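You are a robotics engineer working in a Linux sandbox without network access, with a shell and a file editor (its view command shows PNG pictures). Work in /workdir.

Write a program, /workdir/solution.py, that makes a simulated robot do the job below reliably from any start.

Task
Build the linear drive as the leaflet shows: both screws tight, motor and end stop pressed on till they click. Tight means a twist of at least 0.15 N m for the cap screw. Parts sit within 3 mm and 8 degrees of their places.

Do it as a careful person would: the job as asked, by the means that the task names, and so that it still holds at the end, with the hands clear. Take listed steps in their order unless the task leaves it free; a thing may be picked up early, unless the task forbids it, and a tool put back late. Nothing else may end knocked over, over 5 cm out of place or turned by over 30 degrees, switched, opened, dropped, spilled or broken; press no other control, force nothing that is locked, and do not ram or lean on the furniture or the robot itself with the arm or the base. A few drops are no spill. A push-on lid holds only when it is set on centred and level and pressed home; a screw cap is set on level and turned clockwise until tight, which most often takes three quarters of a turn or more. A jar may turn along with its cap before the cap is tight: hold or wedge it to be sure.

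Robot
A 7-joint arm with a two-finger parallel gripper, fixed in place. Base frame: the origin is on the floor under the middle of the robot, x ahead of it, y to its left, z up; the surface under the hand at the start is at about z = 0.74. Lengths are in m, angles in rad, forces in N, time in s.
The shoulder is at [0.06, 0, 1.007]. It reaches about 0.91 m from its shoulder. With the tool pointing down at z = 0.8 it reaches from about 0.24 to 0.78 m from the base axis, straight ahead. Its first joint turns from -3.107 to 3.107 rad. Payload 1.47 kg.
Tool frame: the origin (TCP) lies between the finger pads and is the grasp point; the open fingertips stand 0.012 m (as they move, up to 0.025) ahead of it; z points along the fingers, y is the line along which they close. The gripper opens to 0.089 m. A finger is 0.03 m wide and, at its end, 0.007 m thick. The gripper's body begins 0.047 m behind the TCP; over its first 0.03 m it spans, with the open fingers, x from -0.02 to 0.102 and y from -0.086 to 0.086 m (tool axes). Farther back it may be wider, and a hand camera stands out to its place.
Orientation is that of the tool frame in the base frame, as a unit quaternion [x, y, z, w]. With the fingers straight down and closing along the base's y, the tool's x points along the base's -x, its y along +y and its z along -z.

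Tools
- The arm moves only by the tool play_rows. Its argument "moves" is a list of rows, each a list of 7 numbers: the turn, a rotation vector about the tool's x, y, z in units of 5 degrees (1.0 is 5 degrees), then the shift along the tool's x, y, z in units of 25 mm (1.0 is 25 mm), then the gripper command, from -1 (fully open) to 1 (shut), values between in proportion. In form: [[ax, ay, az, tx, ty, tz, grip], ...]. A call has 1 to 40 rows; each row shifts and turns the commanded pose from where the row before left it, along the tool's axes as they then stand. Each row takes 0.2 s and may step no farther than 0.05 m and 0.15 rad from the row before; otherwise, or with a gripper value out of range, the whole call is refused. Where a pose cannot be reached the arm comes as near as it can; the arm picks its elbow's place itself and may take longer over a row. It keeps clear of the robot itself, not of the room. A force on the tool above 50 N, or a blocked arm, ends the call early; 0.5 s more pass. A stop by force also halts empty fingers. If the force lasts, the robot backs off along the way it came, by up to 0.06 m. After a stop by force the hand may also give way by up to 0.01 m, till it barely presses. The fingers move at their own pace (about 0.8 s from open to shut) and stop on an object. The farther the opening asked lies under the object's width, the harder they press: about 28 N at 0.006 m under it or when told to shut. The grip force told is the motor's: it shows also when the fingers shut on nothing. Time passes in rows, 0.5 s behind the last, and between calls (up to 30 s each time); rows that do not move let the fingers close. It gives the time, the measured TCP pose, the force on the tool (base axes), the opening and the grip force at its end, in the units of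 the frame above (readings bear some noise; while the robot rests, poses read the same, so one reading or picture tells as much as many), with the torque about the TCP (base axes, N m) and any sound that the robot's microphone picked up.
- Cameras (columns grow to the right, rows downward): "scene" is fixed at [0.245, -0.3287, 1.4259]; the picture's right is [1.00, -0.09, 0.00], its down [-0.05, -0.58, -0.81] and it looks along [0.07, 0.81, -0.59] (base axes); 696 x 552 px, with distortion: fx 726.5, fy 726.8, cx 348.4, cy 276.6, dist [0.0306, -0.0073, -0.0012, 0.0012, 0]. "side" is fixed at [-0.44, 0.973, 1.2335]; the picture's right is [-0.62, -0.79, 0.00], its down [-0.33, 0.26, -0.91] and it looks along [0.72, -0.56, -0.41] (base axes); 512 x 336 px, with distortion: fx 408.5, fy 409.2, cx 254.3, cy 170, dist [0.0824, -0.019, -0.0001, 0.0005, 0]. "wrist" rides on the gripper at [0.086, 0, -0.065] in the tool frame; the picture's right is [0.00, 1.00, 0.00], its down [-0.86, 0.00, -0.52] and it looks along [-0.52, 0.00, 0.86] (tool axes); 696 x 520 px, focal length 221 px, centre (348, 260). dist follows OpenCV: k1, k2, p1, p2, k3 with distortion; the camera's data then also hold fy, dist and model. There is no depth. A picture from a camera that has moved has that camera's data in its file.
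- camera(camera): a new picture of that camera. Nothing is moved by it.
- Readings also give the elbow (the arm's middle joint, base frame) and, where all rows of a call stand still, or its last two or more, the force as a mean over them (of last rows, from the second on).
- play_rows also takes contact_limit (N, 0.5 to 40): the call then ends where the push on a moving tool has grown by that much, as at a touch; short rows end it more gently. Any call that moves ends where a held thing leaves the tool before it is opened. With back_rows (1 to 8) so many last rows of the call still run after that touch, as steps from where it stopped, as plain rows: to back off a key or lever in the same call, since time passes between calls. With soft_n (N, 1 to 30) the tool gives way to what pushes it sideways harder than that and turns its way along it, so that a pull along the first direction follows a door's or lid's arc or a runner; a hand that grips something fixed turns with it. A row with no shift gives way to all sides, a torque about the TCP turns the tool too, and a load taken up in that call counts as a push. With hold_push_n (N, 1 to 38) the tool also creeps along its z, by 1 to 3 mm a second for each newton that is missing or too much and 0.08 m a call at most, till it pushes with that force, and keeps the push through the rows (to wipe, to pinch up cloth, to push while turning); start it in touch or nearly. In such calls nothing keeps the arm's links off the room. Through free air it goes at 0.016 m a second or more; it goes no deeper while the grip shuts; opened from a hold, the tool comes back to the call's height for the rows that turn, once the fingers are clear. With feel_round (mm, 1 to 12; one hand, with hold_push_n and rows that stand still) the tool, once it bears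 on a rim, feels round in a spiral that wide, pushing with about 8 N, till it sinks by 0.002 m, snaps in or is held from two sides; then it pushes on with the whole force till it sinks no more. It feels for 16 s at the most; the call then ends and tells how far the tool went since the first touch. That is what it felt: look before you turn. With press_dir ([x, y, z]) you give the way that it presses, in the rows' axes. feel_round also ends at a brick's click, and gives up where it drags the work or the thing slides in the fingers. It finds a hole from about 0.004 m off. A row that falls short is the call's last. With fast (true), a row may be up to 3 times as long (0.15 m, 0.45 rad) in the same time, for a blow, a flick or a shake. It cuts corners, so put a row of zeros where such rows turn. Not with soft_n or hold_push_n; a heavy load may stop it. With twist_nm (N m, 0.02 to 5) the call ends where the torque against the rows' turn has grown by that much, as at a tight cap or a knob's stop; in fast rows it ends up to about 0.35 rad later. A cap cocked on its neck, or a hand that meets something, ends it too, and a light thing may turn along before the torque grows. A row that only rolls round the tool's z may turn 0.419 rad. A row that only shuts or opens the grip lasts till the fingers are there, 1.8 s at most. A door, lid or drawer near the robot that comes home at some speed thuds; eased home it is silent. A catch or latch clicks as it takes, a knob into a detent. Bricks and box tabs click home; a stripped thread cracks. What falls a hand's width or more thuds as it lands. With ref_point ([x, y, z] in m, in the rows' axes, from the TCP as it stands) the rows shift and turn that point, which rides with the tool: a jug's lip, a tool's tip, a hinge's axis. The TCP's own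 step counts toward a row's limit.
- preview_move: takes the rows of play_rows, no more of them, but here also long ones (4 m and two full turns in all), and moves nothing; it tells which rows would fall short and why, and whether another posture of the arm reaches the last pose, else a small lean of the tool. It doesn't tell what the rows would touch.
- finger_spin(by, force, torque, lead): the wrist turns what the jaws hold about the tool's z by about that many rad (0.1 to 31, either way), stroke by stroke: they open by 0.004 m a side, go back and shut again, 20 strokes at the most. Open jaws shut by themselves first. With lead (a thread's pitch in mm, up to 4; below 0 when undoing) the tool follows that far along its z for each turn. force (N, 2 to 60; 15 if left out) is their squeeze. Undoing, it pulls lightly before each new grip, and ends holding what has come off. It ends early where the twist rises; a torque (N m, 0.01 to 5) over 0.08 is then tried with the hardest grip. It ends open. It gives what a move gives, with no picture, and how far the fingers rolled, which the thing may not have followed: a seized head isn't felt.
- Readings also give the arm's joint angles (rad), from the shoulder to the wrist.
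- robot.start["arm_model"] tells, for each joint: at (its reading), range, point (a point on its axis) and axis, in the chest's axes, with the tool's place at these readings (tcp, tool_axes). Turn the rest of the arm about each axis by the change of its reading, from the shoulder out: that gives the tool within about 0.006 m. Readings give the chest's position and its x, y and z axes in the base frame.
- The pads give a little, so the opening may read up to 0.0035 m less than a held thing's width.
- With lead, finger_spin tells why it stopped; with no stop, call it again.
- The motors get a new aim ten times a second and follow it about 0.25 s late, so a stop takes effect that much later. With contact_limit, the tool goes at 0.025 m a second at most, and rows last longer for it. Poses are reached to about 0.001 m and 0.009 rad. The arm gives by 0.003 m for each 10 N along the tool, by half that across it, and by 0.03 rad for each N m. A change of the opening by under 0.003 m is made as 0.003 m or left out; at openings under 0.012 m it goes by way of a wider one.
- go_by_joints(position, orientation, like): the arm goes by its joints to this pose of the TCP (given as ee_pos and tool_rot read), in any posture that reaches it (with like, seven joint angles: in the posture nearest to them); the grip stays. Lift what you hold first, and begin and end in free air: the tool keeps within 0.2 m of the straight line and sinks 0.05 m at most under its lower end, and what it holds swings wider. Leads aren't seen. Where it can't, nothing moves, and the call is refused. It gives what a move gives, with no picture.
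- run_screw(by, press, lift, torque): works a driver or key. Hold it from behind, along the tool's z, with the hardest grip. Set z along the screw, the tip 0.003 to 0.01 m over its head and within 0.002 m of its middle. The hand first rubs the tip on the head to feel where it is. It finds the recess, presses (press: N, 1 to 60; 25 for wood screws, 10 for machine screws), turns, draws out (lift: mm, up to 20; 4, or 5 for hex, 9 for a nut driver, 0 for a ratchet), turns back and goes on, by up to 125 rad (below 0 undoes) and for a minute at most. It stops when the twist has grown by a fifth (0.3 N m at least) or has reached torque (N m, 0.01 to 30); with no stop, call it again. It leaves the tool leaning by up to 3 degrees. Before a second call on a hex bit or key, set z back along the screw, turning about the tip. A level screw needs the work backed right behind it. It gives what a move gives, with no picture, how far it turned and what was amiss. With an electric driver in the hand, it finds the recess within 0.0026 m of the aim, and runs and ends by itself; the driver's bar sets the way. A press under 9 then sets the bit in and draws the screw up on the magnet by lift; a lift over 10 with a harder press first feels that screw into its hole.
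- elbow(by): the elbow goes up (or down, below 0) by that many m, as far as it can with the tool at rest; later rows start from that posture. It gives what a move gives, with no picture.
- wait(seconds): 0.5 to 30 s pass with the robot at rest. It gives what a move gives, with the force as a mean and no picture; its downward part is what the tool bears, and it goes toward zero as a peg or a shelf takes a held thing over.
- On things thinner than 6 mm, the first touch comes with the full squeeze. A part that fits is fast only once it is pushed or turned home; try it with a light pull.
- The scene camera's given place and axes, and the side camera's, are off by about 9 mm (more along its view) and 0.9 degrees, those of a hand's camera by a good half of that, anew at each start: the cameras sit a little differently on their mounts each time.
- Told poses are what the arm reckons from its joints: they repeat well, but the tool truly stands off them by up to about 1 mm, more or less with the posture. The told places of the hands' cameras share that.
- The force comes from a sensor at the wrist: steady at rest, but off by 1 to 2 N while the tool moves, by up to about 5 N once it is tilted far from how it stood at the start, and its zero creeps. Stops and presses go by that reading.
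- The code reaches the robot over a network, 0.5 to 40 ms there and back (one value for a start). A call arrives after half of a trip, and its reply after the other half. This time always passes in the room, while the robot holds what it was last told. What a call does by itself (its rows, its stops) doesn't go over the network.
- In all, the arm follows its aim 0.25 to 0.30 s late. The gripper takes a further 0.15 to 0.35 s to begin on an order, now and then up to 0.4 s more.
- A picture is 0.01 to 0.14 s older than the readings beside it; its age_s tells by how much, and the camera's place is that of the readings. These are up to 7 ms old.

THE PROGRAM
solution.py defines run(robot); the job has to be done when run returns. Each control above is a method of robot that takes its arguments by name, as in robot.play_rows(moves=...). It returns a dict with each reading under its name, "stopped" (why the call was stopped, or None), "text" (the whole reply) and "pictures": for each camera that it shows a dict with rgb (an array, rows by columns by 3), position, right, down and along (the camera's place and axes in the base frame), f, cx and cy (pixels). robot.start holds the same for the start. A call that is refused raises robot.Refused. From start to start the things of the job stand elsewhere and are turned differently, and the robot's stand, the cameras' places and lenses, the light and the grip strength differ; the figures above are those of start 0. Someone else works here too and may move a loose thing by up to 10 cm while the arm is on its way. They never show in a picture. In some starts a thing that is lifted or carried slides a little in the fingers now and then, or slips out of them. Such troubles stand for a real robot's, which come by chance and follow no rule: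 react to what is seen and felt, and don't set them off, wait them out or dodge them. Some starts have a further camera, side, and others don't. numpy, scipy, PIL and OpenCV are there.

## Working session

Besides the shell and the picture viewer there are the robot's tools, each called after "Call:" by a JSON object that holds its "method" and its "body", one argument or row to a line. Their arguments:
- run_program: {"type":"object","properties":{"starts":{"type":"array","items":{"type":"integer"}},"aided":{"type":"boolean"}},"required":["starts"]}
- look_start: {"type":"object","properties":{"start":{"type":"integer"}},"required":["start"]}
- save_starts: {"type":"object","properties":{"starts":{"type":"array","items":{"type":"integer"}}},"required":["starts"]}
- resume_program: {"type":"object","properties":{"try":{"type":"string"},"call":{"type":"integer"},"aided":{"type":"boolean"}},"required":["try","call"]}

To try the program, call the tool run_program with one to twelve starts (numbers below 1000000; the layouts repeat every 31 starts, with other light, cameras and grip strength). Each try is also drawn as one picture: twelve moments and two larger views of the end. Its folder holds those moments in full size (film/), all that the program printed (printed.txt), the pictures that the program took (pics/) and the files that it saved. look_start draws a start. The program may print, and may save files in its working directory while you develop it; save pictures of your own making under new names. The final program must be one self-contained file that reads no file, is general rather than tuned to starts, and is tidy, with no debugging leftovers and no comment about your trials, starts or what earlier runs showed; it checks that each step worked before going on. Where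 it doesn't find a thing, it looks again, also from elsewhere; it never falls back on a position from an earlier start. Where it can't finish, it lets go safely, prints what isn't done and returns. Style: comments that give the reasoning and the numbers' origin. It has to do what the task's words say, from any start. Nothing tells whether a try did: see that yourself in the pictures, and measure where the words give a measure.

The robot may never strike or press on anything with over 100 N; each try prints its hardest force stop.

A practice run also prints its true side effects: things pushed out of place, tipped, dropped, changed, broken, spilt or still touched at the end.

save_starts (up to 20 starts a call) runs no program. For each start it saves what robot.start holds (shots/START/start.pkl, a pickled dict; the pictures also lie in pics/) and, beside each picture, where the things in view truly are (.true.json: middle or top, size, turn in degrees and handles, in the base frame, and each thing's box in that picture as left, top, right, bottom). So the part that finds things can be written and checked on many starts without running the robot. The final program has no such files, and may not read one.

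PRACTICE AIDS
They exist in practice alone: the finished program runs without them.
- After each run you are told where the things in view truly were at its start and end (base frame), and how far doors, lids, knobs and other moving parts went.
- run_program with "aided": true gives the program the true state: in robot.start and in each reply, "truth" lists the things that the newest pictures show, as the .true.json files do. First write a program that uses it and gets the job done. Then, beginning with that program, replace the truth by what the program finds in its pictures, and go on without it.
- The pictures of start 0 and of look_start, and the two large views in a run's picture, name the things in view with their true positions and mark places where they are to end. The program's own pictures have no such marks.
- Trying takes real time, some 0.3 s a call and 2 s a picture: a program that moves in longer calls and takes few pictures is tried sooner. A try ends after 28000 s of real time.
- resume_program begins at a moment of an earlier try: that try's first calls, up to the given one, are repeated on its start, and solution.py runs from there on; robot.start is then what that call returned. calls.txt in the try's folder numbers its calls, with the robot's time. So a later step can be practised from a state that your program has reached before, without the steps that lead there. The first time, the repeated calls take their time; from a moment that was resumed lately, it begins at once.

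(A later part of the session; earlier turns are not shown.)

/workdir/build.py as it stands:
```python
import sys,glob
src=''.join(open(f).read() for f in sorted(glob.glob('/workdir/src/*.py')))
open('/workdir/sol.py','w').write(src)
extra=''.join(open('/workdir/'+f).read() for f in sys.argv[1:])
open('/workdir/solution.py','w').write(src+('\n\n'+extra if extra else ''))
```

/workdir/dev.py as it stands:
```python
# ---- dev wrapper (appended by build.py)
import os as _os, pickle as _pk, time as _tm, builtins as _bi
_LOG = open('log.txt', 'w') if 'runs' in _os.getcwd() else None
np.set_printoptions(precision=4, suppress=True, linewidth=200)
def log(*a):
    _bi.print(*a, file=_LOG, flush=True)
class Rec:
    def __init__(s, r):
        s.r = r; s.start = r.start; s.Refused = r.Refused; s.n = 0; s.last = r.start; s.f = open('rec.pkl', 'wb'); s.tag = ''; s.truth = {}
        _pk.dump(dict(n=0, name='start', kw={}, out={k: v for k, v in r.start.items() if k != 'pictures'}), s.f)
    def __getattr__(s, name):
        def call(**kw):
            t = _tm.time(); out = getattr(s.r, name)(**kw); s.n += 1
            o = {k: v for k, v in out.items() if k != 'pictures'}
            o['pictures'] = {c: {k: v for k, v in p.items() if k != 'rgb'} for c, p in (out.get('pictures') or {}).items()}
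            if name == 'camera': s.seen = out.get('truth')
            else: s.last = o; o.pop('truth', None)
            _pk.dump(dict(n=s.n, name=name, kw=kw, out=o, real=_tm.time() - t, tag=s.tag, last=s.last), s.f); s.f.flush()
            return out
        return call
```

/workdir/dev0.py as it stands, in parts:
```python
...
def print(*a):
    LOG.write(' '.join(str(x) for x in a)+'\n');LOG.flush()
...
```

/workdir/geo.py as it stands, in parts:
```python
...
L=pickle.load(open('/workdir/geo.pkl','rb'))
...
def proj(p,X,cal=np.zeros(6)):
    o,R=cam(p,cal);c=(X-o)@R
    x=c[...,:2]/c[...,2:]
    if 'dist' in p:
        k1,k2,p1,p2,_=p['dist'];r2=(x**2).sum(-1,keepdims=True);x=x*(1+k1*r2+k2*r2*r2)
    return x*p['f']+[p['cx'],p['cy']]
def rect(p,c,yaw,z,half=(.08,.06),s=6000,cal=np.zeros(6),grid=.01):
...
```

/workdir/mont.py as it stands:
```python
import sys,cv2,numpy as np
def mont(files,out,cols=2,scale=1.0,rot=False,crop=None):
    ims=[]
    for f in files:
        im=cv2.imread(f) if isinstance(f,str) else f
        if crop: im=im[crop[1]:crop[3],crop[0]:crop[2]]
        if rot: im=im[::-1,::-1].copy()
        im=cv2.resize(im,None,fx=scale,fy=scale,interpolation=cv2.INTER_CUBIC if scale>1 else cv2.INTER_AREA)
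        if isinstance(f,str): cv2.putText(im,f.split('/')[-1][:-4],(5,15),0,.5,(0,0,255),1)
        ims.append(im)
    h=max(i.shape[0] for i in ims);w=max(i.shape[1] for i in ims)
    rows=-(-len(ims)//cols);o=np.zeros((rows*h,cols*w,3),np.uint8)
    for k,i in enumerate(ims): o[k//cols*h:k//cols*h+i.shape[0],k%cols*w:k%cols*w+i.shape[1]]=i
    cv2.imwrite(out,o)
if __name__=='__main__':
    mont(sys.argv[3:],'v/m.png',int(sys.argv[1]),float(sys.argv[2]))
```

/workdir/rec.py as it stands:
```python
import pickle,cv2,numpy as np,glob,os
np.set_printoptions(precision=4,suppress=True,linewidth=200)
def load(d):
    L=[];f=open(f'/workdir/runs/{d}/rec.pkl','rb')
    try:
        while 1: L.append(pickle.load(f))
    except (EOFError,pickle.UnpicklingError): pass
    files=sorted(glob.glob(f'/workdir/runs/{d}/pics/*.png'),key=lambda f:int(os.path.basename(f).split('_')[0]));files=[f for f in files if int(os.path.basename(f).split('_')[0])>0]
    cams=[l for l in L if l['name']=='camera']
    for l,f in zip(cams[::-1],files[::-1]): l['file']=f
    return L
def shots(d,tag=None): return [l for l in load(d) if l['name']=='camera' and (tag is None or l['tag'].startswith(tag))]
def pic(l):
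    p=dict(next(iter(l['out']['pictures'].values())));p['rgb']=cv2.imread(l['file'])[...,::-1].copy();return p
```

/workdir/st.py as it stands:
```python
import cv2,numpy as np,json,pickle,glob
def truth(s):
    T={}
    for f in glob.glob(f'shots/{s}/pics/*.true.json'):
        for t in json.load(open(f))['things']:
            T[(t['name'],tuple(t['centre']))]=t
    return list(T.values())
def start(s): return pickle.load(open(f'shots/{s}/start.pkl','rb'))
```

View /workdir/v/a.png

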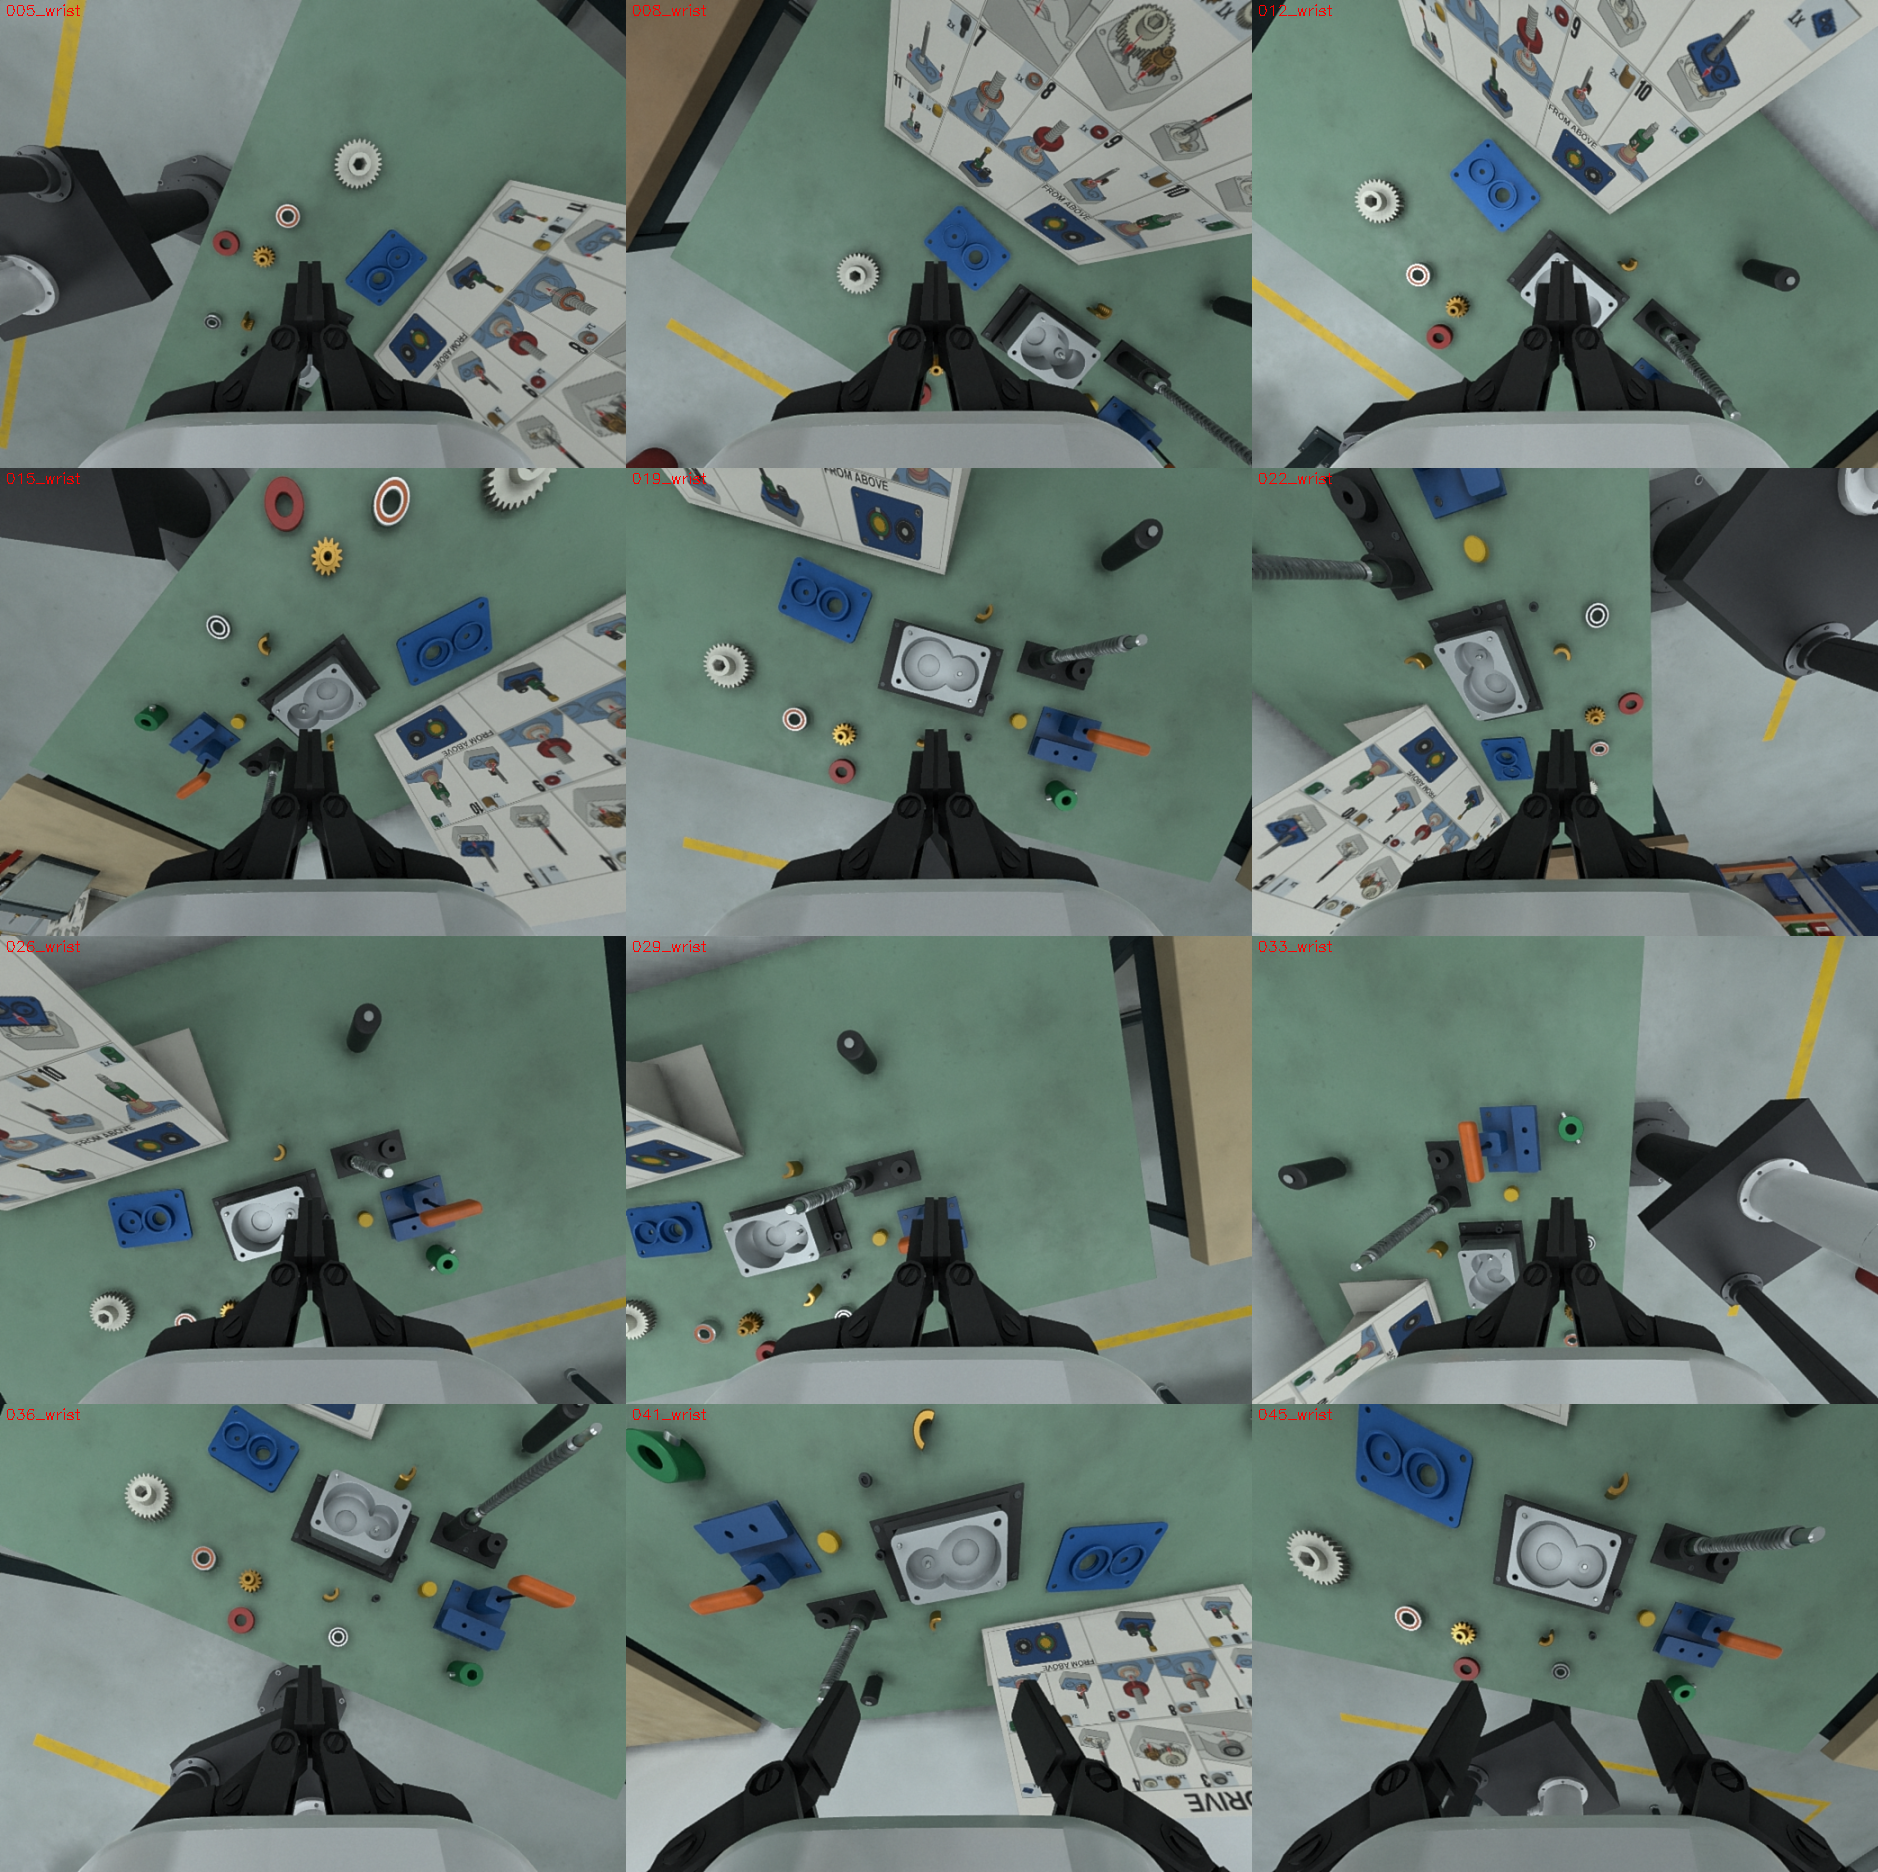

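```bash
cd /workdir; python - <<'EOF'
from geo import *
from mont import *
print([l['tag'] for l in L])
cal=np.load('cal0.npy')
ya=-np.pi/4;H=np.array([.3397,.4813]);ex=np.array([np.cos(ya),np.sin(ya)]);ey=np.array([-np.sin(ya),np.cos(ya)])
def best(c,z,k=1):
    sc=[]
    for l in L:
        p=l['pic']
        if 'dist' in p: sc.append(9);continue
        o=np.array(p['position']);uv=proj(p,np.array([*c,z]))
        sc.append(np.hypot(*(o[:2]-c))+.5*(o[2]-z)+(9 if not(30<uv[0]<670 and 40<uv[1]<290) else 0))
    return [L[i]['pic'] for i in np.argsort(sc)[:k]]
ims=[]
for c,z in (((0,0),.745),((.175,.06),.745),((.255,-.055),.744)):
    c=H+c[0]*ex+c[1]*ey
    for p in best(c,z,2): ims.append(rect(p,c,ya,z,half=(.11,.08),s=4000,cal=cal))
mont(ims,'v/a.png',2,1)
EOF
```

```text
['housing', 'housing', 'housing', 'housing', 'housing', 'housing', 'housing', 'black', 'black', 'black', 'orange', 'orange', 'orange', 'gear', 'gear', 'gear', 'pinion', 'pinion', 'pinion', 'nut', 'nut', 'nut', 'ring', 'ring', 'ring', 'cover', 'cover', 'cover', 'screw', 'screw', 'motor', 'motor', 'key', 'key', 'key', 'spindle', 'spindle', 'spindle', 'spindle', 'hand', 'hand', 'hand']
```

View /workdir/v/a.png

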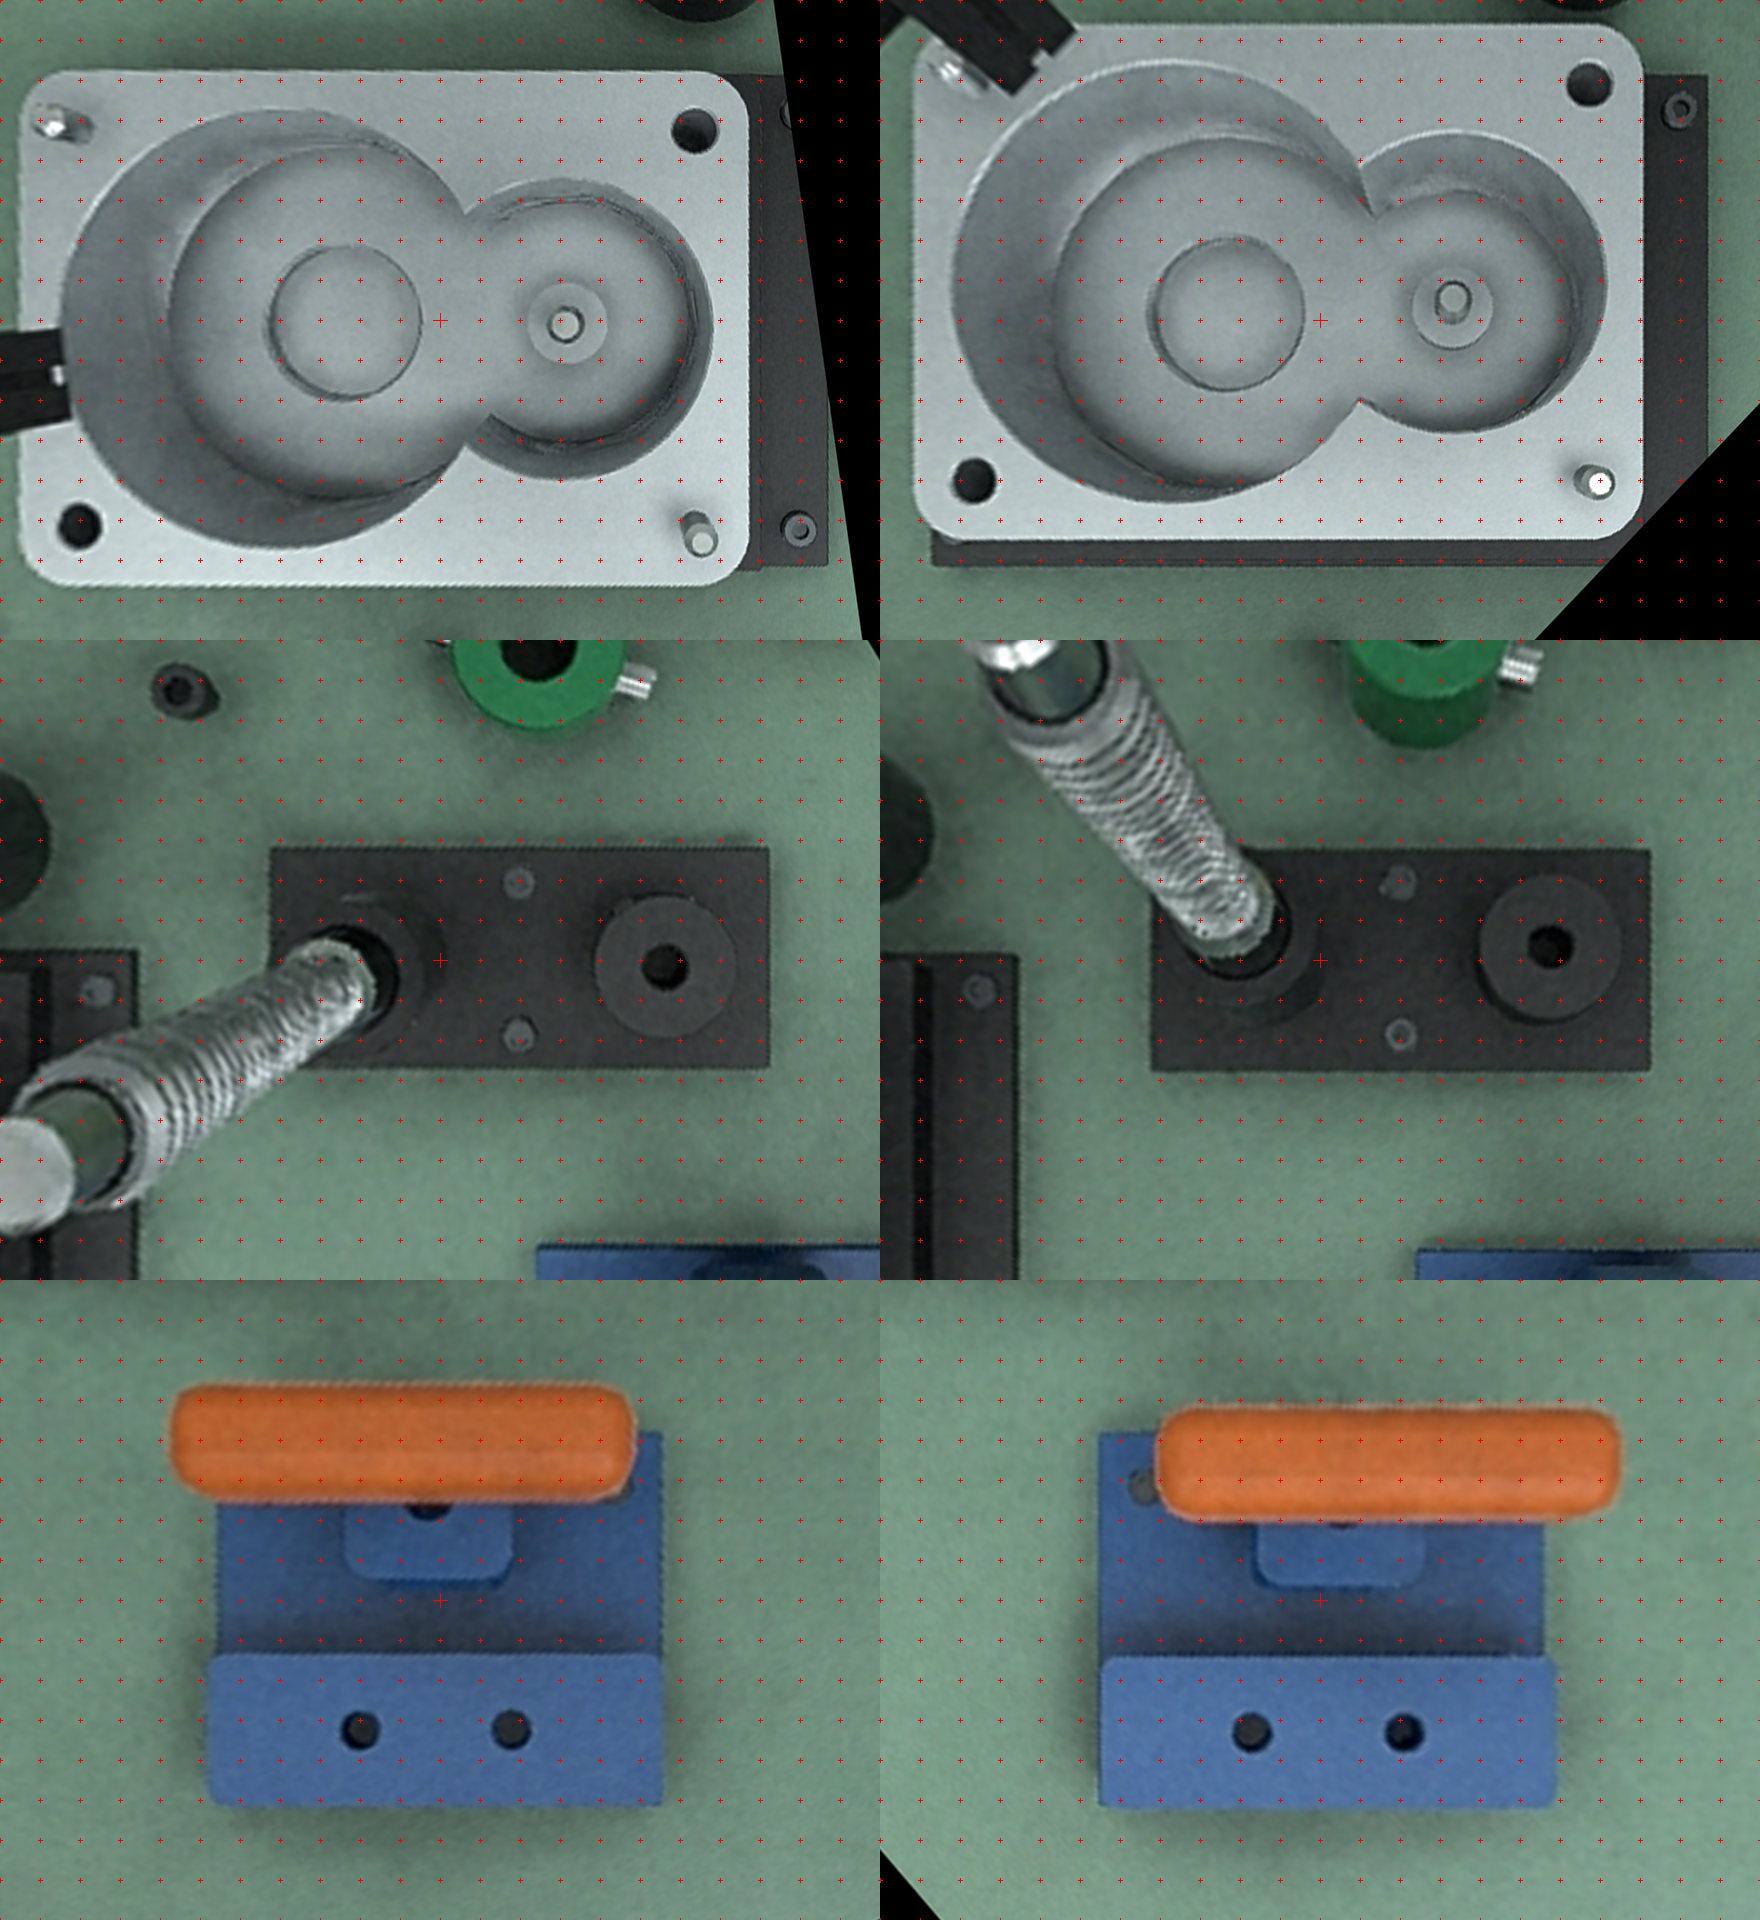

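```bash
cd /workdir
python - <<'EOF'
from st import *
from rec import *
from geo import proj
for d in ('021_start30','021_start7'):
  for s in shots(d)[:8:2]:
    im=pic(s)['rgb'].astype(float);l=np.log(im+1);gr=2*l[...,1]-l[...,0]-l[...,2];m=(gr>.25)&(gr<.65)
    print(d,np.median(im[m],0),m.mean().round(2),np.median(im[490:510,300:400].reshape(-1,3),0))
ring={'black ball':(12.5,11),'orange':(15.5,12),'white':(27,12),'pinion':(13,12),'cover':(33,5),'red':(17,10),'carriage':(16,34),'yellow':(6,18),'motor':(13,73),'screw':(4.5,21),'key':(3,112),'gear housing':(45,46)}
R={k:[] for k in ring};TT=[]
for i in range(31):
    s=start(i);p=s['pictures']['wrist'];im=p['rgb'].astype(float);l=np.log(im+1);gr=2*l[...,1]-l[...,0]-l[...,2];m=(gr>.25)&(gr<.65)
    t=np.median(im[m],0);TT.append(np.r_[t,np.median(im[490:510,300:400].reshape(-1,3),0),np.median(gr[m])*100])
    for o in json.load(open(f'shots/{i}/pics/000_wrist.true.json'))['things']:
        for k,(r,h) in ring.items():
            if k in o['name'] and not(k=='key' and 0):
                a=np.arange(24)/24*6.283;X=np.c_[o['centre'][0]+r*1e-3*np.cos(a),o['centre'][1]+r*1e-3*np.sin(a),a*0+.74+h*1e-3]
                uv=proj(p,X).round().astype(int)
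                if (uv<0).any() or (uv[:,0]>695).any() or (uv[:,1]>290).any(): continue
                c=np.log((im[uv[:,1],uv[:,0]]+8)/(t+8));R[k].append(np.median(np.c_[c[:,0]-c[:,1],c[:,2]-c[:,1],c[:,1]],0))
print(np.array(TT).round().astype(int).T)
for k,v in R.items():
    if v: print(k,len(v),np.percentile(v,[10,50,90],axis=0).T.round(2).tolist())
EOF
```

```text
021_start30 [ 92. 118. 104.] 0.35 [149. 157. 159.]
021_start30 [100. 128. 113.] 0.48 [162. 170. 171.]
021_start30 [ 91. 117. 103.] 0.58 [140. 149. 150.]
021_start30 [ 90. 116. 102.] 0.59 [144. 152. 154.]
021_start7 [144. 171. 139.] 0.43 [225. 225. 212.]
021_start7 [132. 155. 126.] 0.44 [200. 198. 184.]
021_start7 [132. 155. 125.] 0.55 [196. 194. 180.]
021_start7 [121. 142. 115.] 0.55 [186. 185. 171.]
[[102 100 109 107 136 113 114 133 124 119 118  91  93 121 112  98 112 109 119 104 113 124 131  90 101 100  91 117 112 122 101]
 [131 128 133 135 167 148 142 156 149 144 136 113 118 151 144 124 133 137 148 135 137 150 153 115 131 124 109 156 145 152 130]
 [113 108 111 118 143 130 121 127 126 122 108  97 101 123 124 102 107 118 125 121 116 126 126  96 117 104  87 148 128 129 114]
 [141 144 126 153 196 122 164 172 173 199 124 160  99 171 167 136 167 161 188 171 173 136 124 139 178 146 152 193 168 175 145]
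 [149 151 129 163 202 135 168 173 171 201 123 163 109 176 177 142 163 166 193 182 176 143 127 146 188 149 150 214 178 179 154]
 [148 149 124 163 196 133 165 161 166 194 111 161 104 165 174 136 152 164 186 187 168 134 117 142 190 145 139 228 182 175 155]
 [ 39  40  38  36  36  38  37  37  35  35  38  37  39  42  39  43  38  37  38  37  34  36  34  42  37  37  40  34  37  38  37]]
black ball 19 [[0.06, 0.13, 0.15], [0.02, 0.11, 0.12], [-0.53, -0.32, -0.15]]
orange 20 [[0.06, 0.28, 0.62], [-0.09, 0.02, 0.07], [-0.23, -0.11, 0.04]]
white 15 [[0.18, 0.19, 0.2], [0.07, 0.07, 0.08], [0.33, 0.35, 0.39]]
pinion 17 [[0.31, 0.41, 0.46], [-0.54, -0.45, -0.34], [-0.44, -0.28, 0.02]]
cover 14 [[-0.48, -0.45, -0.44], [0.62, 0.63, 0.64], [-0.61, -0.57, -0.55]]
red 19 [[0.56, 0.96, 1.05], [0.03, 0.07, 0.09], [-0.79, -0.67, -0.56]]
carriage 18 [[-0.6, -0.55, -0.46], [-0.26, -0.24, -0.2], [-0.18, -0.12, 0.01]]
yellow 11 [[0.27, 0.36, 0.38], [-0.95, -0.82, -0.43], [0.15, 0.17, 0.21]]
motor 12 [[0.15, 0.16, 0.17], [0.11, 0.12, 0.14], [-0.91, -0.8, -0.7]]
screw 33 [[0.0, 0.03, 0.07], [0.01, 0.04, 0.1], [-1.07, -0.32, -0.07]]
key 10 [[0.63, 0.76, 0.82], [-0.43, -0.38, -0.22], [-0.38, -0.27, -0.19]]
gear housing 13 [[0.14, 0.15, 0.16], [0.13, 0.14, 0.14], [-0.01, 0.03, 0.15]]
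```

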